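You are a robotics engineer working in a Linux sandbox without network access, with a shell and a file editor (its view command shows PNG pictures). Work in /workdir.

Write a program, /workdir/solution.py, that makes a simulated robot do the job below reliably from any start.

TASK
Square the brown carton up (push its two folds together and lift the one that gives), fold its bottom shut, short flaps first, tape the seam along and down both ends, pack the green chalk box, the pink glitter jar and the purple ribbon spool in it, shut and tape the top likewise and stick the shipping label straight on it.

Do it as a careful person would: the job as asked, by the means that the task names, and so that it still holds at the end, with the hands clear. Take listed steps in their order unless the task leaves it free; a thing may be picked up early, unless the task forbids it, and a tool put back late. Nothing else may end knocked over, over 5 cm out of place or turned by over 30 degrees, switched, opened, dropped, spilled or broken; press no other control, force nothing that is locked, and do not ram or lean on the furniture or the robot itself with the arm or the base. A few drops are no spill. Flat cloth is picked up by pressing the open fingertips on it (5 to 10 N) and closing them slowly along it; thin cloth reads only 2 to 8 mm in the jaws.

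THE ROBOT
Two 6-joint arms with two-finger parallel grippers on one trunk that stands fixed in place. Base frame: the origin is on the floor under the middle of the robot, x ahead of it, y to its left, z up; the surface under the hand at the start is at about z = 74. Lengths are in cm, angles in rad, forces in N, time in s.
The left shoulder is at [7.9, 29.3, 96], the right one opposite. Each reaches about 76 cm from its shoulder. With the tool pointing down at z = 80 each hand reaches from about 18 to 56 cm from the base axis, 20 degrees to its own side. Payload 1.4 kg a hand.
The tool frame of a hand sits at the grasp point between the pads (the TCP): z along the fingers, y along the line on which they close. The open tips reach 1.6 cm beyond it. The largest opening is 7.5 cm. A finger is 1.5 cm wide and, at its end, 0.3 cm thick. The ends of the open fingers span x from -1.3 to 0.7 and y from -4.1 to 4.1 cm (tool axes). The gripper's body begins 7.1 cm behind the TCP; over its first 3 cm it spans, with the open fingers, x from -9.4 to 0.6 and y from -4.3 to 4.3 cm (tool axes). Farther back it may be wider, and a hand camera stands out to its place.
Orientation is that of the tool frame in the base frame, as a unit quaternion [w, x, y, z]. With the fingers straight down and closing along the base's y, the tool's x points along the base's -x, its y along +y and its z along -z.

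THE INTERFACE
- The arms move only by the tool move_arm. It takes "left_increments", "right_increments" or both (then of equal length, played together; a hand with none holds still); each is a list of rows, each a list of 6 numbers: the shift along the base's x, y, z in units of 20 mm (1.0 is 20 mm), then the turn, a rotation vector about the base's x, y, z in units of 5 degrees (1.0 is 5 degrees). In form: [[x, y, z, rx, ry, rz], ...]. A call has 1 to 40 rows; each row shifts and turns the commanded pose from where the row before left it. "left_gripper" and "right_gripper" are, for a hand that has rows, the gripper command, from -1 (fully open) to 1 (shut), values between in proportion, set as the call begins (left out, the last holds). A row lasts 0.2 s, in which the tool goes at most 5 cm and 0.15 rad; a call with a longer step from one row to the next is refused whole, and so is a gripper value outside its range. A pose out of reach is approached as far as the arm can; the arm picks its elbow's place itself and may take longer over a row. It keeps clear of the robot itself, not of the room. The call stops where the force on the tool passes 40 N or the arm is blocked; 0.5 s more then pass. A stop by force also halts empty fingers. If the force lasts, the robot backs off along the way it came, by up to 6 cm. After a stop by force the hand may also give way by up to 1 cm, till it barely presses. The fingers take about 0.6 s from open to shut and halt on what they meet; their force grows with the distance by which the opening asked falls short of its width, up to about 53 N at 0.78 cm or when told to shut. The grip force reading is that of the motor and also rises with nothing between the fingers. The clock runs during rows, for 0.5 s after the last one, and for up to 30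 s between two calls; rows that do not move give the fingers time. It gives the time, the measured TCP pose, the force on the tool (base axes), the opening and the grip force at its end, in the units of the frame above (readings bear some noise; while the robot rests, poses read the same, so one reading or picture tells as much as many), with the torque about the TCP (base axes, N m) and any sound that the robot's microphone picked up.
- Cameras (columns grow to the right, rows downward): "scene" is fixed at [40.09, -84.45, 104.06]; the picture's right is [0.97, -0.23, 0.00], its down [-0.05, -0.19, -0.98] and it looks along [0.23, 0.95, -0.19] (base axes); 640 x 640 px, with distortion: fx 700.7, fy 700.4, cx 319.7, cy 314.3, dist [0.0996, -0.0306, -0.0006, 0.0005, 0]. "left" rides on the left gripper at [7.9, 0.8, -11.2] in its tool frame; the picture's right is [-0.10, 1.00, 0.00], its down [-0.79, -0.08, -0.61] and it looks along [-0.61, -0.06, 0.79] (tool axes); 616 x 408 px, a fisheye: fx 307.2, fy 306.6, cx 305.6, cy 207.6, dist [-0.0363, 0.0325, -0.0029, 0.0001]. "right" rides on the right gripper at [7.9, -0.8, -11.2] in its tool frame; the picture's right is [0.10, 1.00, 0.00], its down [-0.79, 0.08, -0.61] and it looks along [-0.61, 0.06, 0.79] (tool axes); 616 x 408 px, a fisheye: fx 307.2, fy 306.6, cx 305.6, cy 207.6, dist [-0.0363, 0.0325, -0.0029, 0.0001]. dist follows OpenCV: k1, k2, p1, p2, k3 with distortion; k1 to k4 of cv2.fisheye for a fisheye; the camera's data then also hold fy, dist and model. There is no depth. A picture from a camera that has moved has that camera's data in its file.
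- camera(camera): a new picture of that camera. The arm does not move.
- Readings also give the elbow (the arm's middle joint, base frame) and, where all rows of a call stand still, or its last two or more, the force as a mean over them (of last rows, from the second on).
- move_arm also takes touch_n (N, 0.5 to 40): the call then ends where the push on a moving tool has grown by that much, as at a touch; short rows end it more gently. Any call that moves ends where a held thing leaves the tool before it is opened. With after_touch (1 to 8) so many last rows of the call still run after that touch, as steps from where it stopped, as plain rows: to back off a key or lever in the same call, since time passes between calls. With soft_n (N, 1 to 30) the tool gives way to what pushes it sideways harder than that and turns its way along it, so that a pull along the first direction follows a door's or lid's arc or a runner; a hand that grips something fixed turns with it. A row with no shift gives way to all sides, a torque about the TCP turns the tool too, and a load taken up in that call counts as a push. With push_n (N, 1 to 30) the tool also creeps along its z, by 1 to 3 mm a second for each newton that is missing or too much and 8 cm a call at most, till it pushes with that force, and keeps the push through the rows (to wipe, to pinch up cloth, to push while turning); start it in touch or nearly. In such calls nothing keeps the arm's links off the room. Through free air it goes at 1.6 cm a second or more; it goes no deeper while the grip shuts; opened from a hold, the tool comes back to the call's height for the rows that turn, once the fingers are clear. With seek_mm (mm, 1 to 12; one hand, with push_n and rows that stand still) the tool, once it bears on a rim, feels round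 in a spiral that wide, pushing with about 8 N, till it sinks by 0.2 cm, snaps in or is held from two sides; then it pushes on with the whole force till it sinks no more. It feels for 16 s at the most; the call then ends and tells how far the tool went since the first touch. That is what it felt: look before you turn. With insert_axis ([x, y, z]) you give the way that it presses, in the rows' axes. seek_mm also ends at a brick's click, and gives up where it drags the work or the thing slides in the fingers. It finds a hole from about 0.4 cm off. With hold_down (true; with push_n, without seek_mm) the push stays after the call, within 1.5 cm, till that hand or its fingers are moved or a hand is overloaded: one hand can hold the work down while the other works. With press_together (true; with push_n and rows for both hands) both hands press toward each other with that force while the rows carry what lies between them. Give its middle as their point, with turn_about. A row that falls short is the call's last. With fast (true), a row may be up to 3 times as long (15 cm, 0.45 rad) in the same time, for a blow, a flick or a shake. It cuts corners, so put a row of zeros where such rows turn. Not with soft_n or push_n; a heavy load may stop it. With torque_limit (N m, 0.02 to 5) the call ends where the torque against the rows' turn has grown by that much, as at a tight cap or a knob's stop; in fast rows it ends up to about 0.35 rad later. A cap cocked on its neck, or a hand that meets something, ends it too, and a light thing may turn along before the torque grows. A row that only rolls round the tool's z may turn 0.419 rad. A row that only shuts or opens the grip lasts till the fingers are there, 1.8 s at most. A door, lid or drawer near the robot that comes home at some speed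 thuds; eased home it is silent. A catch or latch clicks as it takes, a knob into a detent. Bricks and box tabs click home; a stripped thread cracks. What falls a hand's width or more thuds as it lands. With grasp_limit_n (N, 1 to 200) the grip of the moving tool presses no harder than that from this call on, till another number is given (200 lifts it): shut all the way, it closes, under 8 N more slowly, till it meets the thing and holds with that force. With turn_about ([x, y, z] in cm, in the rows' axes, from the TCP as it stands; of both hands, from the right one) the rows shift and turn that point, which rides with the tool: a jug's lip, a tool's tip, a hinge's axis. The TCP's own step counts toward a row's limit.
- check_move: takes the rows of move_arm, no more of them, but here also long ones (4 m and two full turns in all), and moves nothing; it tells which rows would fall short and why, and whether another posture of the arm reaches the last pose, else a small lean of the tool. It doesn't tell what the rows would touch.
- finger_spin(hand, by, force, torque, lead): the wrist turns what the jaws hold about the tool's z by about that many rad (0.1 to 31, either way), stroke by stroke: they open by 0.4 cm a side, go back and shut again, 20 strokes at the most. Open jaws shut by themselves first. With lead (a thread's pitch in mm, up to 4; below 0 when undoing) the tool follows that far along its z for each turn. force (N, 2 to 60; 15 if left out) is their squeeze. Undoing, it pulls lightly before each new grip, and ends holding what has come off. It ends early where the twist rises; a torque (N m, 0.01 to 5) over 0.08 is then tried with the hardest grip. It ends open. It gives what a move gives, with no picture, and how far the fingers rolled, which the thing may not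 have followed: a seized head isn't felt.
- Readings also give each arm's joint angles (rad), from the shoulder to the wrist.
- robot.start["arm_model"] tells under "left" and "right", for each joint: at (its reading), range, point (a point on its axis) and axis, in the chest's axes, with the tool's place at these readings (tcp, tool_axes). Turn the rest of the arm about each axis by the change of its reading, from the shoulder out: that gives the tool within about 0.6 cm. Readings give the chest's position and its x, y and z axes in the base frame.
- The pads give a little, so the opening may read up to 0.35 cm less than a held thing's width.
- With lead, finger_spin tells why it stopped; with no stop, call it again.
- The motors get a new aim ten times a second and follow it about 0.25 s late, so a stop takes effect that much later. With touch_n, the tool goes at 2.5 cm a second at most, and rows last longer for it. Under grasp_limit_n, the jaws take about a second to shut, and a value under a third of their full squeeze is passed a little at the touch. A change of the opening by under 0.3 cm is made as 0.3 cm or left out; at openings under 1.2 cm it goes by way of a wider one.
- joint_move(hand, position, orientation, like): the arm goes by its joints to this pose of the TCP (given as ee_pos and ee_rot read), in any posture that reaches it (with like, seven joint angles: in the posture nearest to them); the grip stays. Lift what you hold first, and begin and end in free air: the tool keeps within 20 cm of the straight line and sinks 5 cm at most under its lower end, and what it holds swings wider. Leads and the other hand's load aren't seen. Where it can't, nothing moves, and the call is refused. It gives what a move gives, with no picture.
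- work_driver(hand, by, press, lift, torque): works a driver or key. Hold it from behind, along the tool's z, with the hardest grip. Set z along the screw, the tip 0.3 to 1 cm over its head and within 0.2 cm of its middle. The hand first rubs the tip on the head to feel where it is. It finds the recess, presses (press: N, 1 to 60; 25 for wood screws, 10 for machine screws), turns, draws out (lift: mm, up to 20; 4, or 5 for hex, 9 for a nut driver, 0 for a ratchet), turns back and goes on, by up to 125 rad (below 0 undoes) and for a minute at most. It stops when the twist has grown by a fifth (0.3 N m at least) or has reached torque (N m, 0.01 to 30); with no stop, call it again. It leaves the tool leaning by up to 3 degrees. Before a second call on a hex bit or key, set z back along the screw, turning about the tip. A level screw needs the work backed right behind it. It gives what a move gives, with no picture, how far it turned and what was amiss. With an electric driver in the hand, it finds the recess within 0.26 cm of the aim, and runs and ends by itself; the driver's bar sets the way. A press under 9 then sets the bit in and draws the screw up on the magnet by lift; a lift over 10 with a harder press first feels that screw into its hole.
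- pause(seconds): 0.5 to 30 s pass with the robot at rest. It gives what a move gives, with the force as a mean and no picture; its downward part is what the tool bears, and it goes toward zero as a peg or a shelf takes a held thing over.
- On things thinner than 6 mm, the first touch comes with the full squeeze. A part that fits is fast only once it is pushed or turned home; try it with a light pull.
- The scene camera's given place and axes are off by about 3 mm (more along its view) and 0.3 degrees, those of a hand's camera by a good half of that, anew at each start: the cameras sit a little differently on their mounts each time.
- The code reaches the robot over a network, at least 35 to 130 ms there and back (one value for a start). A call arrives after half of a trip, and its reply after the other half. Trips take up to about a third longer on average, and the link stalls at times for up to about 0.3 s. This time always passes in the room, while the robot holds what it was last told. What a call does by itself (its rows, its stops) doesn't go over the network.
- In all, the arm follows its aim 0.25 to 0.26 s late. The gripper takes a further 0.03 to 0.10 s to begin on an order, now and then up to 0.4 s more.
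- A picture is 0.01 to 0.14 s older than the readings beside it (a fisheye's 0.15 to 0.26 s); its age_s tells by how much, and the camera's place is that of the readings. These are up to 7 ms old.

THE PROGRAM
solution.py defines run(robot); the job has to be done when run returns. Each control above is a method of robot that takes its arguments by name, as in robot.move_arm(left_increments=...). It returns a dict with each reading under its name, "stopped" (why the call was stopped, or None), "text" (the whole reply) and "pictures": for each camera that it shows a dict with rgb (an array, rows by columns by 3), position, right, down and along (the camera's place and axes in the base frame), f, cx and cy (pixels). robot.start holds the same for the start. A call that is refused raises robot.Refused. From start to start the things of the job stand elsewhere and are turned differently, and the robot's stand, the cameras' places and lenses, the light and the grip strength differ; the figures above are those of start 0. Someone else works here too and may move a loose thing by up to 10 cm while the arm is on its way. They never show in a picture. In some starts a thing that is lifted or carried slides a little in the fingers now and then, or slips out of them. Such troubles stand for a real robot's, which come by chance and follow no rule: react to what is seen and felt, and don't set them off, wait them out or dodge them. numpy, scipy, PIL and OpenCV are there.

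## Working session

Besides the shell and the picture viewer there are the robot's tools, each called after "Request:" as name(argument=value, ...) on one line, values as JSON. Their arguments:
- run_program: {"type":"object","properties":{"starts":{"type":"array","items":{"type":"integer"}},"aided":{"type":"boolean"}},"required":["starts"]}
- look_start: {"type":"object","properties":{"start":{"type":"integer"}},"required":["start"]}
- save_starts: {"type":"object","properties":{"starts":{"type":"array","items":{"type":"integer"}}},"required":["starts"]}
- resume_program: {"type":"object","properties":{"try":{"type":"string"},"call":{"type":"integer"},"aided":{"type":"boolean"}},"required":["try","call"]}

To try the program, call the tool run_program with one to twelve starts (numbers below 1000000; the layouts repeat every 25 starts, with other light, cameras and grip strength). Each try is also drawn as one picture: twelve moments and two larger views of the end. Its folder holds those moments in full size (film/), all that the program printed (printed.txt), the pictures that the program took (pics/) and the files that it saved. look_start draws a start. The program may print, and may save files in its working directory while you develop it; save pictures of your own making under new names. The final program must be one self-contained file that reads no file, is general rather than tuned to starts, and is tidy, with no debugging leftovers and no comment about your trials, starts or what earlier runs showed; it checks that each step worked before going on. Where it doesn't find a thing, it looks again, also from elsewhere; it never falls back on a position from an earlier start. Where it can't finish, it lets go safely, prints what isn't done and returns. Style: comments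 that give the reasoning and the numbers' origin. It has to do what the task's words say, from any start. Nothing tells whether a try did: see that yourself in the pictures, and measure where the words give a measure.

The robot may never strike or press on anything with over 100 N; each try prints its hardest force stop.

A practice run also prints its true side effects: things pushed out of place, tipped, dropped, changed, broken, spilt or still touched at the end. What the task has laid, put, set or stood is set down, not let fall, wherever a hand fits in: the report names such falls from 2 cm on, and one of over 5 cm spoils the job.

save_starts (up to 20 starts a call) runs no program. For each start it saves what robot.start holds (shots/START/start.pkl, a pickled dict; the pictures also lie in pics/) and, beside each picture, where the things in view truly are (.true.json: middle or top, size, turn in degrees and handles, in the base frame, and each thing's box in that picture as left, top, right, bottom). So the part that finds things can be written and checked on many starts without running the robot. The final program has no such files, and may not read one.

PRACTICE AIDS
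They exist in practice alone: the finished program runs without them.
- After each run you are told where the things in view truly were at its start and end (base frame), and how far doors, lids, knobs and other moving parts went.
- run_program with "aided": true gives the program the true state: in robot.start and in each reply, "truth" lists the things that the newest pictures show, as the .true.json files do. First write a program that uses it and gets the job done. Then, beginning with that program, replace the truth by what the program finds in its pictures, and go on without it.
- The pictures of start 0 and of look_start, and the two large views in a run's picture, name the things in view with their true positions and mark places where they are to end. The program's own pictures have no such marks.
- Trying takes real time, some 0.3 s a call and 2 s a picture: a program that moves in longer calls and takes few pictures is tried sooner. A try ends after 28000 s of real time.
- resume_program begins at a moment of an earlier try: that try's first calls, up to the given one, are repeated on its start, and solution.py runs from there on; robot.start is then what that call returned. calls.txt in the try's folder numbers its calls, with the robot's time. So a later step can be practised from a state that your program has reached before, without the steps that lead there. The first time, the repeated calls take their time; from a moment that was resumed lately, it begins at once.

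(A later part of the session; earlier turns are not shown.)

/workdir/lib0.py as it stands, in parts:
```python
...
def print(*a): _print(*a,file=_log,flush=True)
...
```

Request:
run_program(starts=[224,225,226,227,228,229,230,231,232,233,234,235])

```text
start 224: the program ran to its end; ended at 1351 s after 677 calls; force stops 0; side effects: none; picture: runs/142_start224/film.png
truly, at the start (base frame, cm): brown carton middle [47.8, -32.9, 74.2], turned -116.0 degrees; green chalk box middle [38.0, 1.0, 75.2], turned -18.0 degrees; brown carton inside top [43.8, -31.0, 81.3], turned -116.0 degrees; pink glitter jar middle [53.7, -16.4, 75.8], turned 64.0 degrees; purple ribbon spool middle [35.6, 16.8, 75.4], turned -109.0 degrees; shipping label middle [50.0, 10.8, 81.5], turned -99.0 degrees; brown carton front bottom flap middle [40.0, -29.2, 74.2], turned to 0.0 degrees (shut 90.0, open 0.0); brown carton left bottom flap middle [41.7, -26.7, 74.8], turned to 0.0 degrees (shut 90.0, open 0.0); brown carton back bottom flap middle [34.0, -41.8, 75.1], turned to 0.0 degrees (shut 90.0, open 0.0); brown carton right bottom flap middle [33.1, -44.7, 74.4], turned to -0.0 degrees (shut 90.0, open 0.0); brown carton left wall middle [49.1, -30.2, 74.8], turned to 2.0 degrees (shut 90.0, open 0.0); brown carton back wall middle [41.8, -45.6, 75.1], turned to 178.0 degrees (shut 90.0, open 0.0); brown carton right wall middle [40.5, -48.3, 74.4], turned to 2.0 degrees (shut 90.0, open 0.0); brown carton left top flap middle [56.6, -33.8, 74.8], turned to 0.0 degrees (shut 90.0, open 0.0); brown carton front top flap middle [55.6, -36.7, 74.2], turned to 0.0 degrees (shut 90.0, open 0.0); brown carton back top flap middle [49.6, -49.3, 75.1], turned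 to 0.0 degrees (shut 90.0, open 0.0)
truly, at the end (base frame, cm): brown carton middle [55.9, -9.3, 79.2], turned -46.0 degrees; shipping label middle [48.1, -16.3, 84.5], turned -137.0 degrees; brown carton back wall middle [45.7, -19.4, 79.2], turned to 90.7 degrees (shut 90.0, open 0.0); brown carton back top flap middle [48.2, -16.9, 84.3], turned to 90.1 degrees (shut 90.0, open 0.0)
truly, parts that move: brown carton front bottom flap turns from 90 (shut) to 0 (open) degrees: 0 at the start, -1.6 to 90.3 on the way, 90 at the end; brown carton left bottom flap turns from 90 (shut) to 0 (open) degrees: 0 at the start, 0 to 147.8 on the way, 89.7 at the end; brown carton back bottom flap turns from 90 (shut) to 0 (open) degrees: 0 at the start, -24.3 to 90.3 on the way, 90 at the end; brown carton right bottom flap turns from 90 (shut) to 0 (open) degrees: -0 at the start, -0 to 147.5 on the way, 89.7 at the end; brown carton left wall turns from 90 (shut) to 0 (open) degrees: 2 at the start, 2 to 134.1 on the way, 89.3 at the end; brown carton back wall turns from 90 (shut) to 0 (open) degrees: 178 at the start, 45.9 to 178 on the way, 90.7 at the end; brown carton right wall turns from 90 (shut) to 0 (open) degrees: 2 at the start, 2 to 134.1 on the way, 89.3 at the end; brown carton left top flap turns from 90 (shut) to 0 (open) degrees: 0 at the start, 0 to 145.2 on the way, 89.8 at the end
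The carton is packed, taped and labelled.

start 225: the program ran to its end; ended at 1406 s after 689 calls; force stops 0; side effects: none; picture: runs/142_start225/film.png
truly, at the start (base frame, cm): green chalk box middle [38.4, 12.1, 75.2], turned -21.0 degrees; brown carton inside top [55.8, -5.4, 81.3], turned -179.0 degrees; pink glitter jar middle [42.3, 25.2, 75.8], turned -174.0 degrees; purple ribbon spool middle [49.7, 12.1, 75.4], turned 71.0 degrees; shipping label middle [58.8, 17.5, 81.5], turned -90.0 degrees; brown carton right wall middle [38.9, -10.3, 74.4], turned to 2.0 degrees (shut 90.0, open 0.0); brown carton back wall middle [41.9, -10.2, 75.1], turned to 178.0 degrees (shut 90.0, open 0.0); brown carton right top flap middle [39.1, -18.5, 74.4], turned to -0.0 degrees (shut 90.0, open 0.0); brown carton back top flap middle [42.1, -18.8, 75.1], turned to 0.0 degrees (shut 90.0, open 0.0); brown carton right bottom flap middle [38.7, -2.0, 74.4], turned to -0.0 degrees (shut 90.0, open 0.0); brown carton back bottom flap middle [41.7, -1.6, 75.1], turned to 0.0 degrees (shut 90.0, open 0.0); brown carton front top flap middle [56.1, -18.5, 74.2], turned to 0.0 degrees (shut 90.0, open 0.0); brown carton front bottom flap middle [55.7, -1.2, 74.2], turned to 0.0 degrees (shut 90.0, open 0.0); brown carton left wall middle [58.9, -9.8, 74.8], turned to 2.0 degrees (shut 90.0, open 0.0); brown carton left top flap middle [59.1, -18.0, 74.8], turned to 0.0 degrees (shut 90.0, open 0.0); brown carton left bottom flap middle [58.7, -1.5, 74.8], turned to 0.0 degrees (shut 90.0, open 0.0)
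truly, at the end (base frame, cm): brown carton middle [54.3, -12.2, 79.2], turned -47.0 degrees; shipping label middle [46.6, -19.1, 84.5], turned -138.0 degrees; blue tape gun middle [51.2, -50.3, 76.9], turned 10.0 degrees; brown carton back wall middle [43.9, -22.1, 79.2], turned to 91.0 degrees (shut 90.0, open 0.0); brown carton back top flap middle [46.5, -19.7, 84.3], turned to 90.1 degrees (shut 90.0, open 0.0); brown carton right top flap middle [53.6, -22.0, 83.9], turned to 89.8 degrees (shut 90.0, open 0.0)
truly, parts that move: brown carton right wall turns from 90 (shut) to 0 (open) degrees: 2 at the start, 2 to 92.4 on the way, 89 at the end; brown carton back wall turns from 90 (shut) to 0 (open) degrees: 178 at the start, 45 to 178 on the way, 91 at the end; brown carton right top flap turns from 90 (shut) to 0 (open) degrees: -0 at the start, -0.1 to 139.3 on the way, 89.8 at the end; brown carton back top flap turns from 90 (shut) to 0 (open) degrees: 0 at the start, -1.5 to 90.3 on the way, 90.1 at the end; brown carton right bottom flap turns from 90 (shut) to 0 (open) degrees: -0 at the start, -0.2 to 143.2 on the way, 89.7 at the end; brown carton back bottom flap turns from 90 (shut) to 0 (open) degrees: 0 at the start, -13.3 to 90.3 on the way, 90 at the end; brown carton front top flap turns from 90 (shut) to 0 (open) degrees: 0 at the start, -0.1 to 90.1 on the way, 89.9 at the end; brown carton front bottom flap turns from 90 (shut) to 0 (open) degrees: 0 at the start, -1.6 to 90.3 on the way, 90 at the end
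The carton is packed, taped and labelled.

start 226: the program ran to its end; ended at 1462 s after 719 calls; force stops 0; side effects: none; picture: runs/142_start226/film.png
truly, at the start (base frame, cm): brown carton middle [47.9, -21.1, 74.2], turned 11.0 degrees; green chalk box middle [39.3, -4.0, 75.2], turned 11.0 degrees; brown carton inside top [48.8, -25.5, 81.3], turned 11.0 degrees; pink glitter jar middle [45.7, 5.6, 75.8], turned -141.0 degrees; purple ribbon spool middle [58.4, 2.0, 75.4], turned 102.0 degrees; shipping label middle [65.2, 20.3, 81.5], turned -55.0 degrees; brown carton left wall middle [45.0, -21.7, 74.8], turned to 2.0 degrees (shut 90.0, open 0.0); brown carton left bottom flap middle [46.5, -29.8, 74.8], turned to 0.0 degrees (shut 90.0, open 0.0); brown carton left top flap middle [43.4, -13.6, 74.8], turned to 0.0 degrees (shut 90.0, open 0.0); brown carton front bottom flap middle [49.6, -29.6, 74.2], turned to 0.0 degrees (shut 90.0, open 0.0); brown carton front top flap middle [46.3, -12.6, 74.2], turned to 0.0 degrees (shut 90.0, open 0.0); blue tape gun middle [57.7, -40.3, 76.9], turned 12.0 degrees; brown carton back wall middle [61.7, -18.5, 75.1], turned to 178.0 degrees (shut 90.0, open 0.0); brown carton back bottom flap middle [63.3, -27.0, 75.1], turned to 0.0 degrees (shut 90.0, open 0.0); brown carton back top flap middle [60.1, -10.0, 75.1], turned to 0.0 degrees (shut 90.0, open 0.0); brown carton right top flap middle [63.1, -9.8, 74.4], turned to -0.0 degrees (shut 90.0, open 0.0)
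truly, at the end (base frame, cm): brown carton middle [55.9, -9.1, 79.2], turned -44.0 degrees; shipping label middle [49.3, -16.3, 84.5], turned -133.0 degrees; blue tape gun middle [57.4, -40.6, 76.9], turned 13.0 degrees; brown carton back wall middle [46.2, -19.6, 79.2], turned to 91.5 degrees (shut 90.0, open 0.0); brown carton back top flap middle [48.7, -17.1, 84.3], turned to 90.1 degrees (shut 90.0, open 0.0)
truly, parts that move: brown carton left wall turns from 90 (shut) to 0 (open) degrees: 2 at the start, 2 to 135 on the way, 88.5 at the end; brown carton left bottom flap turns from 90 (shut) to 0 (open) degrees: 0 at the start, 0 to 146.5 on the way, 89.7 at the end; brown carton left top flap turns from 90 (shut) to 0 (open) degrees: 0 at the start, 0 to 145.3 on the way, 89.7 at the end; brown carton front bottom flap turns from 90 (shut) to 0 (open) degrees: 0 at the start, -1.5 to 90.3 on the way, 90.1 at the end; brown carton front top flap turns from 90 (shut) to 0 (open) degrees: 0 at the start, 0 to 89.8 on the way, 89.8 at the end; brown carton back wall turns from 90 (shut) to 0 (open) degrees: 178 at the start, 45 to 178 on the way, 91.5 at the end; brown carton back bottom flap turns from 90 (shut) to 0 (open) degrees: 0 at the start, -12.7 to 90.3 on the way, 90 at the end; brown carton back top flap turns from 90 (shut) to 0 (open) degrees: 0 at the start, -1.9 to 90.3 on the way, 90.1 at the end
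Could not tape its top: the gun has slid in the fingers
The carton is packed, taped and labelled.

start 227: the program ran to its end; ended at 1733 s after 856 calls; force stops 0; side effects: none; picture: runs/142_start227/film.png
truly, at the start (base frame, cm): brown carton middle [49.3, -11.9, 74.2], turned -75.0 degrees; green chalk box middle [66.6, 2.2, 75.2], turned -16.0 degrees; brown carton inside top [45.0, -13.0, 81.3], turned -75.0 degrees; pink glitter jar middle [49.8, 10.0, 75.8], turned 68.0 degrees; purple ribbon spool middle [52.7, 22.7, 75.4], turned -170.0 degrees; shipping label middle [67.0, 14.9, 81.5], turned -87.0 degrees; brown carton left bottom flap middle [40.6, -11.1, 74.8], turned to 0.0 degrees (shut 90.0, open 0.0); brown carton front bottom flap middle [41.0, -14.1, 74.2], turned to 0.0 degrees (shut 90.0, open 0.0); brown carton left wall middle [48.5, -8.9, 74.8], turned to 2.0 degrees (shut 90.0, open 0.0); brown carton back bottom flap middle [44.7, -27.6, 75.1], turned to 0.0 degrees (shut 90.0, open 0.0); brown carton right bottom flap middle [45.9, -30.4, 74.4], turned to -0.0 degrees (shut 90.0, open 0.0); brown carton back wall middle [53.0, -25.3, 75.1], turned to 178.0 degrees (shut 90.0, open 0.0); brown carton left top flap middle [56.5, -6.8, 74.8], turned to 0.0 degrees (shut 90.0, open 0.0); brown carton front top flap middle [57.7, -9.6, 74.2], turned to 0.0 degrees (shut 90.0, open 0.0); brown carton right wall middle [53.8, -28.3, 74.4], turned to 2.0 degrees (shut 90.0, open 0.0); brown carton back top flap middle [61.4, -23.1, 75.1], turned to 0.0 degrees (shut 90.0, open 0.0)
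truly, at the end (base frame, cm): brown carton middle [56.5, -11.9, 79.2], turned -44.0 degrees; shipping label middle [67.0, 14.9, 81.5], turned -87.0 degrees; brown carton back top flap middle [48.3, -20.6, 87.0], turned to 40.9 degrees (shut 90.0, open 0.0); brown carton back wall middle [46.6, -22.3, 79.2], turned to 90.3 degrees (shut 90.0, open 0.0); brown carton right top flap middle [56.4, -21.7, 84.2], turned to 86.1 degrees (shut 90.0, open 0.0)
truly, parts that move: brown carton left bottom flap turns from 90 (shut) to 0 (open) degrees: 0 at the start, 0 to 146.9 on the way, 89.7 at the end; brown carton front bottom flap turns from 90 (shut) to 0 (open) degrees: 0 at the start, -1.4 to 90.3 on the way, 90 at the end; brown carton left wall turns from 90 (shut) to 0 (open) degrees: 2 at the start, 2 to 135 on the way, 89.7 at the end; brown carton back bottom flap turns from 90 (shut) to 0 (open) degrees: 0 at the start, -14.5 to 90.1 on the way, 90 at the end; brown carton right bottom flap turns from 90 (shut) to 0 (open) degrees: -0 at the start, -0 to 135.5 on the way, 89.7 at the end; brown carton back wall turns from 90 (shut) to 0 (open) degrees: 178 at the start, 45 to 178 on the way, 90.3 at the end; brown carton left top flap turns from 90 (shut) to 0 (open) degrees: 0 at the start, 0 to 145.4 on the way, 87.4 at the end; brown carton front top flap turns from 90 (shut) to 0 (open) degrees: 0 at the start, -0.1 to 75.9 on the way, 41.4 at the end
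Could not pack it: row 13 (row 13: joint 4 at its end (1 is at the shoulder); short by 2.2 cm and 0.017 rad)
Could not tape its top: the gun has slid in the fingers
Could not tape its top: the gun is not to be found
Could not tape its top: the gun is not to be found
Could not tape its top: the gun is not to be found
Could not put the gun back: the gun is not to be found
Could not put the gun back: the gun is not to be found
Could not put the gun back: the gun is not to be found
Could not put the gun back: the gun is not to be found
Not done: tape its top, stick the label on, put the gun back

start 228: the program ran to its end; ended at 1276 s after 636 calls; force stops 0; side effects: none; picture: runs/142_start228/film.png
truly, at the start (base frame, cm): brown carton middle [41.6, -13.3, 74.2], turned -56.0 degrees; green chalk box middle [45.4, 30.8, 75.2], turned 19.0 degrees; brown carton inside top [37.9, -15.9, 81.3], turned -56.0 degrees; pink glitter jar middle [52.0, 6.7, 75.8], turned -33.0 degrees; purple ribbon spool middle [39.3, 5.1, 75.4], turned -56.0 degrees; shipping label middle [60.6, 17.9, 81.5], turned -83.0 degrees; brown carton left bottom flap middle [33.1, -15.5, 74.8], turned to 0.0 degrees (shut 90.0, open 0.0); brown carton front bottom flap middle [34.5, -18.2, 74.2], turned to 0.0 degrees (shut 90.0, open 0.0); brown carton left wall middle [39.9, -10.9, 74.8], turned to 2.0 degrees (shut 90.0, open 0.0); brown carton back bottom flap middle [42.4, -29.8, 75.1], turned to 0.0 degrees (shut 90.0, open 0.0); brown carton back wall middle [49.5, -24.9, 75.1], turned to 178.0 degrees (shut 90.0, open 0.0); brown carton left top flap middle [46.7, -6.2, 74.8], turned to 0.0 degrees (shut 90.0, open 0.0); brown carton right bottom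 flap middle [44.4, -32.0, 74.4], turned to -0.0 degrees (shut 90.0, open 0.0); brown carton front top flap middle [48.7, -8.5, 74.2], turned to 0.0 degrees (shut 90.0, open 0.0); brown carton right wall middle [51.2, -27.4, 74.4], turned to 2.0 degrees (shut 90.0, open 0.0); brown carton back top flap middle [56.6, -20.0, 75.1], turned to 0.0 degrees (shut 90.0, open 0.0)
truly, at the end (base frame, cm): brown carton middle [53.5, -8.4, 79.2], turned -44.0 degrees; shipping label middle [46.0, -15.7, 84.5], turned -136.0 degrees; blue tape gun middle [53.9, -50.4, 76.9], turned 31.0 degrees; brown carton back wall middle [43.7, -18.9, 79.2], turned to 90.7 degrees (shut 90.0, open 0.0); brown carton back top flap middle [46.1, -16.3, 84.3], turned to 90.1 degrees (shut 90.0, open 0.0)
truly, parts that move: brown carton left bottom flap turns from 90 (shut) to 0 (open) degrees: 0 at the start, 0 to 147 on the way, 89.7 at the end; brown carton front bottom flap turns from 90 (shut) to 0 (open) degrees: 0 at the start, -2.2 to 90.3 on the way, 90 at the end; brown carton left wall turns from 90 (shut) to 0 (open) degrees: 2 at the start, 2 to 135 on the way, 89.3 at the end; brown carton back bottom flap turns from 90 (shut) to 0 (open) degrees: 0 at the start, -17.1 to 90.3 on the way, 90 at the end; brown carton back wall turns from 90 (shut) to 0 (open) degrees: 178 at the start, 45 to 178 on the way, 90.7 at the end; brown carton left top flap turns from 90 (shut) to 0 (open) degrees: 0 at the start, 0 to 147.3 on the way, 89.9 at the end; brown carton right bottom flap turns from 90 (shut) to 0 (open) degrees: -0 at the start, -0 to 147 on the way, 89.7 at the end; brown carton front top flap turns from 90 (shut) to 0 (open) degrees: 0 at the start, 0 to 90.3 on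 the way, 90.2 at the end
The carton is packed, taped and labelled.

start 229: the program ran to its end; ended at 1503 s after 767 calls; force stops 0; side effects: none; picture: runs/142_start229/film.png
truly, at the start (base frame, cm): brown carton middle [44.4, -12.4, 74.2], turned -110.0 degrees; green chalk box middle [51.5, 4.0, 75.2], turned -89.0 degrees; brown carton inside top [40.2, -10.9, 81.3], turned -110.0 degrees; pink glitter jar middle [28.8, 22.2, 75.8], turned 65.0 degrees; purple ribbon spool middle [59.9, 6.8, 75.4], turned -165.0 degrees; shipping label middle [53.8, 17.5, 81.5], turned -90.0 degrees; brown carton back bottom flap middle [31.5, -22.7, 75.1], turned to 0.0 degrees (shut 90.0, open 0.0); brown carton front bottom flap middle [36.2, -9.5, 74.2], turned to 0.0 degrees (shut 90.0, open 0.0); brown carton left bottom flap middle [37.6, -6.8, 74.8], turned to 0.0 degrees (shut 90.0, open 0.0); brown carton right bottom flap middle [30.9, -25.7, 74.4], turned to -0.0 degrees (shut 90.0, open 0.0); brown carton back wall middle [39.6, -25.6, 75.1], turned to 178.0 degrees (shut 90.0, open 0.0); brown carton left wall middle [45.4, -9.6, 74.8], turned to 2.0 degrees (shut 90.0, open 0.0); label feeder middle [57.1, 17.5, 77.7], turned -90.0 degrees; brown carton back top flap middle [47.8, -28.5, 75.1], turned to 0.0 degrees (shut 90.0, open 0.0); brown carton left top flap middle [53.1, -12.4, 74.8], turned to 0.0 degrees (shut 90.0, open 0.0); brown carton front top flap middle [52.5, -15.3, 74.2], turned to 0.0 degrees (shut 90.0, open 0.0)
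truly, at the end (base frame, cm): brown carton middle [54.2, -10.3, 79.2], turned -47.0 degrees; shipping label middle [46.9, -17.6, 84.5], turned -138.0 degrees; blue tape gun middle [47.3, -50.4, 76.9], turned 9.0 degrees; brown carton back wall middle [44.0, -20.3, 79.2], turned to 90.9 degrees (shut 90.0, open 0.0); brown carton back top flap middle [46.5, -17.8, 84.3], turned to 90.1 degrees (shut 90.0, open 0.0)
truly, parts that move: brown carton back bottom flap turns from 90 (shut) to 0 (open) degrees: 0 at the start, -16 to 90.3 on the way, 90 at the end; brown carton front bottom flap turns from 90 (shut) to 0 (open) degrees: 0 at the start, -1.7 to 90.3 on the way, 90 at the end; brown carton left bottom flap turns from 90 (shut) to 0 (open) degrees: 0 at the start, 0 to 146.6 on the way, 89.7 at the end; brown carton right bottom flap turns from 90 (shut) to 0 (open) degrees: -0 at the start, -0 to 141.8 on the way, 89.7 at the end; brown carton back wall turns from 90 (shut) to 0 (open) degrees: 178 at the start, 45 to 178 on the way, 90.9 at the end; brown carton left wall turns from 90 (shut) to 0 (open) degrees: 2 at the start, 2 to 135 on the way, 89.1 at the end; brown carton back top flap turns from 90 (shut) to 0 (open) degrees: 0 at the start, -1.5 to 90.4 on the way, 90.1 at the end; brown carton left top flap turns from 90 (shut) to 0 (open) degrees: 0 at the start, 0 to 146.9 on the way, 89.8 at the end
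Could not pack it: row 2 (row 2: the arm would meet the robot's body; short by 1.7 cm and 0.0 rad)
The carton is packed, taped and labelled.

start 230: the program ran to its end; ended at 1388 s after 718 calls; force stops 0; side effects: none; picture: runs/142_start230/film.png
truly, at the start (base frame, cm): brown carton middle [47.5, -24.0, 74.2], turned -59.0 degrees; green chalk box middle [44.2, 6.1, 75.2], turned -108.0 degrees; brown carton inside top [43.7, -26.3, 81.3], turned -59.0 degrees; pink glitter jar middle [60.5, 11.6, 75.8], turned -144.0 degrees; purple ribbon spool middle [59.3, -3.6, 75.4], turned -135.0 degrees; shipping label middle [70.4, 0.3, 81.5], turned -68.0 degrees; brown carton left bottom flap middle [38.9, -25.7, 74.8], turned to 0.0 degrees (shut 90.0, open 0.0); brown carton front bottom flap middle [40.1, -28.4, 74.2], turned to 0.0 degrees (shut 90.0, open 0.0); brown carton left wall middle [46.0, -21.4, 74.8], turned to 2.0 degrees (shut 90.0, open 0.0); brown carton back bottom flap middle [47.3, -40.4, 75.1], turned to 0.0 degrees (shut 90.0, open 0.0); brown carton left top flap middle [53.0, -17.2, 74.8], turned to 0.0 degrees (shut 90.0, open 0.0); brown carton front top flap middle [54.9, -19.6, 74.2], turned to 0.0 degrees (shut 90.0, open 0.0); brown carton right bottom flap middle [49.2, -42.8, 74.4], turned to -0.0 degrees (shut 90.0, open 0.0); brown carton back wall middle [54.7, -36.0, 75.1], turned to 178.0 degrees (shut 90.0, open 0.0); brown carton back top flap middle [62.1, -31.6, 75.1], turned to 0.0 degrees (shut 90.0, open 0.0)
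truly, at the end (base frame, cm): brown carton middle [56.5, -12.3, 79.2], turned -44.0 degrees; shipping label middle [49.4, -19.3, 84.5], turned -135.0 degrees; brown carton back wall middle [46.8, -22.9, 79.2], turned to 91.3 degrees (shut 90.0, open 0.0); blue tape gun middle [59.0, -58.7, 76.9], turned 24.0 degrees; brown carton back top flap middle [49.3, -20.3, 84.3], turned to 90.1 degrees (shut 90.0, open 0.0); brown carton right top flap middle [56.4, -22.2, 83.9], turned to 89.9 degrees (shut 90.0, open 0.0)
truly, parts that move: brown carton left bottom flap turns from 90 (shut) to 0 (open) degrees: 0 at the start, 0 to 146.1 on the way, 89.7 at the end; brown carton front bottom flap turns from 90 (shut) to 0 (open) degrees: 0 at the start, -1.4 to 90.3 on the way, 90 at the end; brown carton left wall turns from 90 (shut) to 0 (open) degrees: 2 at the start, 2 to 135 on the way, 88.7 at the end; brown carton back bottom flap turns from 90 (shut) to 0 (open) degrees: 0 at the start, -19.5 to 90.3 on the way, 90 at the end; brown carton left top flap turns from 90 (shut) to 0 (open) degrees: 0 at the start, 0 to 146.1 on the way, 89.9 at the end; brown carton front top flap turns from 90 (shut) to 0 (open) degrees: 0 at the start, 0 to 90.3 on the way, 90.2 at the end; brown carton right bottom flap turns from 90 (shut) to 0 (open) degrees: -0 at the start, -0 to 146 on the way, 89.7 at the end; brown carton back wall turns from 90 (shut) to 0 (open) degrees: 178 at the start, 45 to 178 on the way, 91.3 at the end
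The carton is packed, taped and labelled.

start 231: the program ran to its end; ended at 1344 s after 686 calls; force stops 0; side effects: none; picture: runs/142_start231/film.png
truly, at the start (base frame, cm): brown carton middle [46.2, -15.0, 74.2], turned -60.0 degrees; green chalk box middle [31.3, 0.6, 75.2], turned -85.0 degrees; brown carton inside top [42.4, -17.3, 81.3], turned -60.0 degrees; pink glitter jar middle [44.8, 2.6, 75.8], turned -121.0 degrees; purple ribbon spool middle [38.6, 14.2, 75.4], turned -69.0 degrees; shipping label middle [48.5, 21.2, 81.5], turned -107.0 degrees; brown carton left bottom flap middle [37.6, -16.6, 74.8], turned to 0.0 degrees (shut 90.0, open 0.0); brown carton front bottom flap middle [38.8, -19.4, 74.2], turned to 0.0 degrees (shut 90.0, open 0.0); brown carton left wall middle [44.7, -12.4, 74.8], turned to 2.0 degrees (shut 90.0, open 0.0); brown carton back bottom flap middle [45.9, -31.4, 75.1], turned to 0.0 degrees (shut 90.0, open 0.0); brown carton left top flap middle [51.8, -8.2, 74.8], turned to 0.0 degrees (shut 90.0, open 0.0); brown carton front top flap middle [53.7, -10.6, 74.2], turned to 0.0 degrees (shut 90.0, open 0.0); brown carton right bottom flap middle [47.8, -33.8, 74.4], turned to -0.0 degrees (shut 90.0, open 0.0); brown carton back wall middle [53.3, -27.1, 75.1], turned to 178.0 degrees (shut 90.0, open 0.0); label feeder middle [51.7, 20.2, 77.7], turned -107.0 degrees; brown carton back top flap middle [60.8, -22.7, 75.1], turned to 0.0 degrees (shut 90.0, open 0.0)
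truly, at the end (base frame, cm): brown carton middle [54.7, -9.2, 79.2], turned -44.0 degrees; shipping label middle [47.4, -16.3, 84.5], turned -135.0 degrees; blue tape gun middle [49.4, -50.7, 76.9], turned 24.0 degrees; brown carton back wall middle [45.0, -19.8, 79.2], turned to 91.5 degrees (shut 90.0, open 0.0); brown carton back top flap middle [47.5, -17.2, 84.3], turned to 90.1 degrees (shut 90.0, open 0.0)
truly, parts that move: brown carton left bottom flap turns from 90 (shut) to 0 (open) degrees: 0 at the start, 0 to 146.7 on the way, 89.7 at the end; brown carton front bottom flap turns from 90 (shut) to 0 (open) degrees: 0 at the start, -1.5 to 90.3 on the way, 90 at the end; brown carton left wall turns from 90 (shut) to 0 (open) degrees: 2 at the start, 2 to 135 on the way, 88.5 at the end; brown carton back bottom flap turns from 90 (shut) to 0 (open) degrees: 0 at the start, -12.8 to 90.3 on the way, 90 at the end; brown carton left top flap turns from 90 (shut) to 0 (open) degrees: 0 at the start, 0 to 145.3 on the way, 89.9 at the end; brown carton front top flap turns from 90 (shut) to 0 (open) degrees: 0 at the start, 0 to 90.3 on the way, 90.2 at the end; brown carton right bottom flap turns from 90 (shut) to 0 (open) degrees: -0 at the start, -0 to 145.4 on the way, 89.7 at the end; brown carton back wall turns from 90 (shut) to 0 (open) degrees: 178 at the start, 45 to 178 on the way, 91.5 at the end
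The carton is packed, taped and labelled.

start 232: the program ran to its end; ended at 1477 s after 735 calls; force stops 1, the hardest at 40 N; side effects: none; picture: runs/142_start232/film.png
truly, at the start (base frame, cm): brown carton middle [48.0, -12.6, 74.2], turned -67.0 degrees; green chalk box middle [42.2, 16.0, 75.2], turned 45.0 degrees; brown carton inside top [43.9, -14.3, 81.3], turned -67.0 degrees; pink glitter jar middle [42.6, 3.4, 75.8], turned 72.0 degrees; purple ribbon spool middle [55.1, 34.9, 75.4], turned -176.0 degrees; shipping label middle [62.6, 18.6, 81.5], turned -54.0 degrees; brown carton left bottom flap middle [39.3, -13.0, 74.8], turned to 0.0 degrees (shut 90.0, open 0.0); brown carton front bottom flap middle [40.1, -15.9, 74.2], turned to 0.0 degrees (shut 90.0, open 0.0); brown carton left wall middle [46.9, -9.8, 74.8], turned to 2.0 degrees (shut 90.0, open 0.0); brown carton back bottom flap middle [45.4, -28.9, 75.1], turned to 0.0 degrees (shut 90.0, open 0.0); brown carton left top flap middle [54.5, -6.7, 74.8], turned to 0.0 degrees (shut 90.0, open 0.0); brown carton front top flap middle [56.0, -9.3, 74.2], turned to 0.0 degrees (shut 90.0, open 0.0); brown carton back wall middle [53.4, -25.5, 75.1], turned to 178.0 degrees (shut 90.0, open 0.0); brown carton back top flap middle [61.4, -22.2, 75.1], turned to 0.0 degrees (shut 90.0, open 0.0); label feeder middle [65.3, 20.6, 77.7], turned -54.0 degrees
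truly, at the end (base frame, cm): brown carton middle [57.2, -9.0, 79.2], turned -45.0 degrees; shipping label middle [49.9, -16.5, 84.5], turned -135.0 degrees; blue tape gun middle [50.8, -45.4, 76.9], turned 6.0 degrees; brown carton back wall middle [47.2, -19.3, 79.2], turned to 90.7 degrees (shut 90.0, open 0.0); brown carton back top flap middle [49.7, -16.8, 84.3], turned to 90.2 degrees (shut 90.0, open 0.0)
truly, parts that move: brown carton left bottom flap turns from 90 (shut) to 0 (open) degrees: 0 at the start, 0 to 147 on the way, 89.7 at the end; brown carton front bottom flap turns from 90 (shut) to 0 (open) degrees: 0 at the start, -1.5 to 90.4 on the way, 90 at the end; brown carton left wall turns from 90 (shut) to 0 (open) degrees: 2 at the start, 2 to 135 on the way, 89.3 at the end; brown carton back bottom flap turns from 90 (shut) to 0 (open) degrees: 0 at the start, -15.3 to 90.3 on the way, 90 at the end; brown carton left top flap turns from 90 (shut) to 0 (open) degrees: 0 at the start, 0 to 145.2 on the way, 89.9 at the end; brown carton front top flap turns from 90 (shut) to 0 (open) degrees: 0 at the start, 0 to 90.3 on the way, 90.2 at the end; brown carton back wall turns from 90 (shut) to 0 (open) degrees: 178 at the start, 45 to 178 on the way, 90.7 at the end; brown carton back top flap turns from 90 (shut) to 0 (open) degrees: 0 at the start, -1.6 to 90.4 on the way, 90.2 at the end
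Could not make room: stopped in row 3 (right hand): the arm was blocked (hand on something outside); the commanded pose is now the measured one
Could not square the carton: stopped in row 2 (right hand): the force on the tool passed its limit at 40 N (the readings are from after the stop); the commanded pose is now the measured one
The carton is packed, taped and labelled.

start 233: the program ran to its end; ended at 1327 s after 671 calls; force stops 0; side effects: none; picture: runs/142_start233/film.png
truly, at the start (base frame, cm): brown carton middle [47.0, -15.0, 74.2], turned -90.0 degrees; green chalk box middle [43.2, 24.5, 75.2], turned 86.0 degrees; brown carton inside top [42.5, -15.0, 81.3], turned -90.0 degrees; pink glitter jar middle [36.2, 15.4, 75.8], turned -156.0 degrees; purple ribbon spool middle [64.9, 1.5, 75.4], turned -24.0 degrees; shipping label middle [58.8, 12.5, 81.5], turned -90.0 degrees; brown carton left bottom flap middle [38.8, -12.0, 74.8], turned to 0.0 degrees (shut 90.0, open 0.0); brown carton front bottom flap middle [38.4, -15.0, 74.2], turned to 0.0 degrees (shut 90.0, open 0.0); brown carton left wall middle [47.0, -12.0, 74.8], turned to 2.0 degrees (shut 90.0, open 0.0); brown carton back bottom flap middle [38.4, -29.0, 75.1], turned to 0.0 degrees (shut 90.0, open 0.0); brown carton right bottom flap middle [38.8, -32.0, 74.4], turned to -0.0 degrees (shut 90.0, open 0.0); brown carton back wall middle [47.0, -29.0, 75.1], turned to 178.0 degrees (shut 90.0, open 0.0); brown carton left top flap middle [55.2, -12.0, 74.8], turned to 0.0 degrees (shut 90.0, open 0.0); brown carton right wall middle [47.0, -32.0, 74.4], turned to 2.0 degrees (shut 90.0, open 0.0); brown carton front top flap middle [55.6, -15.0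, 74.2], turned to 0.0 degrees (shut 90.0, open 0.0); brown carton back top flap middle [55.6, -29.0, 75.1], turned to 0.0 degrees (shut 90.0, open 0.0)
truly, at the end (base frame, cm): brown carton middle [54.1, -8.7, 79.2], turned -42.0 degrees; shipping label middle [47.3, -16.2, 84.5], turned -133.0 degrees; blue tape gun middle [51.8, -55.4, 76.9], turned 10.0 degrees; brown carton back wall middle [44.6, -19.4, 79.2], turned to 90.8 degrees (shut 90.0, open 0.0); brown carton back top flap middle [47.0, -16.7, 84.3], turned to 90.2 degrees (shut 90.0, open 0.0)
truly, parts that move: brown carton left bottom flap turns from 90 (shut) to 0 (open) degrees: 0 at the start, 0 to 145.4 on the way, 89.7 at the end; brown carton front bottom flap turns from 90 (shut) to 0 (open) degrees: 0 at the start, -1.7 to 90.3 on the way, 90 at the end; brown carton left wall turns from 90 (shut) to 0 (open) degrees: 2 at the start, 2 to 135 on the way, 89.2 at the end; brown carton back bottom flap turns from 90 (shut) to 0 (open) degrees: 0 at the start, -20 to 90.3 on the way, 90 at the end; brown carton right bottom flap turns from 90 (shut) to 0 (open) degrees: -0 at the start, -0 to 147.3 on the way, 89.7 at the end; brown carton back wall turns from 90 (shut) to 0 (open) degrees: 178 at the start, 45 to 178 on the way, 90.8 at the end; brown carton left top flap turns from 90 (shut) to 0 (open) degrees: 0 at the start, -0.1 to 146.4 on the way, 89.9 at the end; brown carton right wall turns from 90 (shut) to 0 (open) degrees: 2 at the start, 2 to 135 on the way, 89.2 at the end
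The carton is packed, taped and labelled.

start 234: the program ran to its end; ended at 1349 s after 682 calls; force stops 0; side effects: none; picture: runs/142_start234/film.png
truly, at the start (base frame, cm): brown carton middle [50.5, -19.1, 74.2], turned -76.0 degrees; green chalk box middle [48.4, -1.4, 75.2], turned -62.0 degrees; brown carton inside top [46.2, -20.2, 81.3], turned -76.0 degrees; pink glitter jar middle [51.3, 19.7, 75.8], turned 153.0 degrees; purple ribbon spool middle [51.3, 10.7, 75.4], turned 125.0 degrees; shipping label middle [69.1, 12.0, 81.5], turned -67.0 degrees; brown carton left bottom flap middle [41.8, -18.2, 74.8], turned to 0.0 degrees (shut 90.0, open 0.0); brown carton front bottom flap middle [42.1, -21.2, 74.2], turned to 0.0 degrees (shut 90.0, open 0.0); brown carton back bottom flap middle [45.6, -34.8, 75.1], turned to 0.0 degrees (shut 90.0, open 0.0); brown carton left wall middle [49.8, -16.2, 74.8], turned to 2.0 degrees (shut 90.0, open 0.0); brown carton right bottom flap middle [46.7, -37.6, 74.4], turned to -0.0 degrees (shut 90.0, open 0.0); brown carton back wall middle [53.9, -32.7, 75.1], turned to 178.0 degrees (shut 90.0, open 0.0); brown carton right wall middle [54.7, -35.6, 74.4], turned to 2.0 degrees (shut 90.0, open 0.0); brown carton left top flap middle [57.8, -14.2, 74.8], turned to 0.0 degrees (shut 90.0, open 0.0); brown carton front top flap middle [58.9, -17.0, 74.2], turned to 0.0 degrees (shut 90.0, open 0.0); brown carton back top flap middle [62.3, -30.5, 75.1], turned to 0.0 degrees (shut 90.0, open 0.0)
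truly, at the end (base frame, cm): brown carton middle [54.8, -8.8, 79.2], turned -45.0 degrees; shipping label middle [47.1, -16.9, 84.5], turned -136.0 degrees; brown carton back wall middle [45.0, -19.4, 79.2], turned to 92.8 degrees (shut 90.0, open 0.0); brown carton back top flap middle [47.6, -16.9, 84.3], turned to 90.1 degrees (shut 90.0, open 0.0)
truly, parts that move: brown carton left bottom flap turns from 90 (shut) to 0 (open) degrees: 0 at the start, 0 to 147.1 on the way, 89.7 at the end; brown carton front bottom flap turns from 90 (shut) to 0 (open) degrees: 0 at the start, -1.5 to 90.3 on the way, 90 at the end; brown carton back bottom flap turns from 90 (shut) to 0 (open) degrees: 0 at the start, -13.1 to 90.3 on the way, 90 at the end; brown carton left wall turns from 90 (shut) to 0 (open) degrees: 2 at the start, 2 to 135 on the way, 87.2 at the end; brown carton right bottom flap turns from 90 (shut) to 0 (open) degrees: -0 at the start, -0.1 to 149.3 on the way, 89.7 at the end; brown carton back wall turns from 90 (shut) to 0 (open) degrees: 178 at the start, 45 to 178 on the way, 92.8 at the end; brown carton right wall turns from 90 (shut) to 0 (open) degrees: 2 at the start, 2 to 135 on the way, 87.2 at the end; brown carton left top flap turns from 90 (shut) to 0 (open) degrees: 0 at the start, 0 to 146.5 on the way, 89.8 at the end
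Could not tape its top: the gun has slid in the fingers
The carton is packed, taped and labelled.

start 235: the program ran to its end; ended at 1410 s after 695 calls; force stops 0; side effects: none; picture: runs/142_start235/film.png
truly, at the start (base frame, cm): brown carton middle [49.2, -19.2, 74.2], turned -106.0 degrees; green chalk box middle [48.7, 8.8, 75.2], turned -13.0 degrees; brown carton inside top [44.9, -18.0, 81.3], turned -106.0 degrees; pink glitter jar middle [35.9, 12.8, 75.8], turned 70.0 degrees; purple ribbon spool middle [43.0, 20.8, 75.4], turned 109.0 degrees; shipping label middle [61.8, 13.7, 81.5], turned -65.0 degrees; brown carton front bottom flap middle [40.9, -16.8, 74.2], turned to 0.0 degrees (shut 90.0, open 0.0); brown carton left bottom flap middle [42.1, -14.0, 74.8], turned to 0.0 degrees (shut 90.0, open 0.0); brown carton back bottom flap middle [37.1, -30.3, 75.1], turned to 0.0 degrees (shut 90.0, open 0.0); brown carton right bottom flap middle [36.6, -33.3, 74.4], turned to -0.0 degrees (shut 90.0, open 0.0); brown carton left wall middle [50.1, -16.3, 74.8], turned to 2.0 degrees (shut 90.0, open 0.0); brown carton back wall middle [45.4, -32.6, 75.1], turned to 178.0 degrees (shut 90.0, open 0.0); brown carton left top flap middle [58.0, -18.6, 74.8], turned to 0.0 degrees (shut 90.0, open 0.0); brown carton front top flap middle [57.5, -21.6, 74.2], turned to 0.0 degrees (shut 90.0, open 0.0); brown carton back top flap middle [53.7, -35.0, 75.1], turned to 0.0 degrees (shut 90.0, open 0.0)
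truly, at the end (base frame, cm): brown carton middle [52.6, -9.1, 79.2], turned -47.0 degrees; shipping label middle [45.1, -16.8, 84.5], turned -137.0 degrees; blue tape gun middle [51.2, -57.9, 76.9], turned 24.0 degrees; brown carton back wall middle [42.5, -19.3, 79.2], turned to 92.4 degrees (shut 90.0, open 0.0); brown carton back top flap middle [45.1, -16.8, 84.3], turned to 90.1 degrees (shut 90.0, open 0.0); brown carton right top flap middle [52.0, -19.1, 83.9], turned to 89.8 degrees (shut 90.0, open 0.0); brown carton right wall middle [54.5, -21.6, 79.2], turned to 87.6 degrees (shut 90.0, open 0.0)
truly, parts that move: brown carton front bottom flap turns from 90 (shut) to 0 (open) degrees: 0 at the start, -1.5 to 90.4 on the way, 90 at the end; brown carton left bottom flap turns from 90 (shut) to 0 (open) degrees: 0 at the start, 0 to 146.9 on the way, 89.7 at the end; brown carton back bottom flap turns from 90 (shut) to 0 (open) degrees: 0 at the start, -12 to 90.3 on the way, 90 at the end; brown carton right bottom flap turns from 90 (shut) to 0 (open) degrees: -0 at the start, -0 to 149.2 on the way, 89.7 at the end; brown carton left wall turns from 90 (shut) to 0 (open) degrees: 2 at the start, 2 to 135 on the way, 87.6 at the end; brown carton back wall turns from 90 (shut) to 0 (open) degrees: 178 at the start, 45 to 178 on the way, 92.4 at the end; brown carton left top flap turns from 90 (shut) to 0 (open) degrees: 0 at the start, 0 to 144.6 on the way, 89.8 at the end; brown carton front top flap turns from 90 (shut) to 0 (open) degrees: 0 at the start, 0 to 90 on the way, 89.9 at the end
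Could not make room: stopped in row 7 (right hand): the held thing left the tool; the commanded pose is now the measured one
Could not tape its bottom: stopped in row 7 (right hand): the held thing left the tool; the commanded pose is now the measured one
The carton is packed, taped and labelled.
```

```bash
cd /workdir; ls runs/142_start227/ runs/142_start227/film; rm -f view/a.png; python3 - <<'E'
from PIL import Image
im=Image.open('runs/142_start227/film.png'); print(im.size)
E
cat runs/142_start227/printed.txt; grep -n "" runs/142_start227/calls.txt | sed -n '560,700p' | cut -c1-150 | head -150
```

```text
runs/142_start227/:
calls.txt
film
film.png
pics
printed.txt
solution.py

runs/142_start227/film:
00_0s.png
01_135s.png
02_244s.png
03_479s.png
04_729s.png
05_838s.png
06_1001s.png
07_1100s.png
08_1166s.png
09_1305s.png
10_1454s.png
11_1733s.png
(1280, 1000)
Could not pack it: row 13 (row 13: joint 4 at its end (1 is at the shoulder); short by 2.2 cm and 0.017 rad)
Could not tape its top: the gun has slid in the fingers
Could not tape its top: the gun is not to be found
Could not tape its top: the gun is not to be found
Could not tape its top: the gun is not to be found
Could not put the gun back: the gun is not to be found
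Could not put the gun back: the gun is not to be found
Could not put the gun back: the gun is not to be found
Could not put the gun back: the gun is not to be found
Not done: tape its top, stick the label on, put the gun back
560:560 1172.4 s move_arm
561:561 1175.5 s move_arm
562:562 1175.7 s camera
563:563 1177.8 s move_arm
564:564 1178.0 s camera
565:565 1184.7 s move_arm
566:566 1184.9 s camera
567:567 1186.2 s move_arm
568:568 1187.2 s move_arm
569:569 1188.3 s move_arm
570:570 1189.4 s move_arm
571:571 1191.4 s move_arm
572:572 1191.6 s camera
573:573 1193.3 s move_arm
574:574 1195.4 s move_arm
575:575 1204.2 s move_arm
576:576 1205.0 s move_arm
577:577 1205.1 s camera
578:578 1206.2 s move_arm
579:579 1212.6 s move_arm
580:580 1213.6 s move_arm
581:581 1217.8 s move_arm
582:582 1223.0 s move_arm
583:583 1224.3 s move_arm
584:584 1224.4 s camera
585:585 1228.1 s move_arm
586:586 1228.2 s camera
587:587 1228.4 s camera
588:588 1234.4 s move_arm
589:589 1237.3 s move_arm
590:590 1237.5 s camera
591:591 1239.6 s move_arm
592:592 1239.8 s camera
593:593 1243.1 s move_arm
594:594 1243.2 s camera
595:595 1247.0 s move_arm
596:596 1247.2 s camera
597:597 1251.1 s move_arm
598:598 1255.8 s move_arm
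599:599 1255.9 s camera
600:600 1258.4 s move_arm
601:601 1258.5 s camera
602:602 1261.7 s move_arm
603:603 1261.8 s camera
604:604 1265.9 s move_arm
605:605 1266.0 s camera
606:606 1268.5 s move_arm
607:607 1268.7 s camera
608:608 1271.4 s move_arm
609:609 1271.5 s camera
610:610 1274.9 s move_arm
611:611 1277.8 s move_arm
612:612 1278.0 s camera
613:613 1280.8 s move_arm
614:614 1281.0 s camera
615:615 1283.8 s move_arm
616:616 1283.9 s camera
617:617 1286.3 s move_arm
618:618 1286.6 s camera
619:619 1291.0 s move_arm
620:620 1291.1 s camera
621:621 1292.2 s move_arm
622:622 1295.8 s move_arm
623:623 1301.1 s move_arm
624:624 1301.2 s camera
625:625 1304.3 s move_arm
626:626 1304.4 s camera
627:627 1304.6 s camera
628:628 1310.8 s move_arm
629:629 1313.8 s move_arm
630:630 1314.0 s camera
631:631 1316.1 s move_arm
632:632 1316.2 s camera
633:633 1319.6 s move_arm
634:634 1319.8 s camera
635:635 1323.6 s move_arm
636:636 1323.7 s camera
637:637 1327.7 s move_arm
638:638 1332.5 s move_arm
639:639 1332.6 s camera
640:640 1335.1 s move_arm
641:641 1335.2 s camera
642:642 1338.2 s move_arm
643:643 1338.3 s camera
644:644 1342.1 s move_arm
645:645 1342.2 s camera
646:646 1344.5 s move_arm
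647:647 1344.7 s camera
648:648 1347.8 s move_arm
649:649 1348.0 s camera
650:650 1351.3 s move_arm
651:651 1354.3 s move_arm
652:652 1354.4 s camera
653:653 1357.2 s move_arm
654:654 1357.4 s camera
655:655 1360.0 s move_arm
656:656 1360.1 s camera
657:657 1362.8 s move_arm
658:658 1362.9 s camera
659:659 1366.8 s move_arm
660:660 1366.9 s camera
661:661 1368.0 s move_arm
662:662 1371.5 s move_arm
663:663 1376.8 s move_arm
664:664 1376.9 s camera
665:665 1379.9 s move_arm
666:666 1380.0 s camera
667:667 1380.2 s camera
668:668 1386.4 s move_arm
669:669 1389.3 s move_arm
670:670 1389.4 s camera
671:671 1391.5 s move_arm
672:672 1391.7 s camera
673:673 1395.0 s move_arm
674:674 1395.1 s camera
675:675 1399.0 s move_arm
676:676 1399.2 s camera
677:677 1403.1 s move_arm
678:678 1407.8 s move_arm
679:679 1407.9 s camera
680:680 1410.3 s move_arm
681:681 1410.4 s camera
682:682 1413.7 s move_arm
683:683 1413.8 s camera
684:684 1417.8 s move_arm
685:685 1418.0 s camera
686:686 1420.5 s move_arm
687:687 1420.6 s camera
688:688 1423.4 s move_arm
689:689 1423.5 s camera
690:690 1426.9 s move_arm
691:691 1429.8 s move_arm
692:692 1429.9 s camera
693:693 1432.7 s move_arm
694:694 1432.9 s camera
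695:695 1435.8 s move_arm
696:696 1436.0 s camera
697:697 1438.3 s move_arm
698:698 1438.4 s camera
699:699 1442.4 s move_arm
700:700 1442.6 s camera
```

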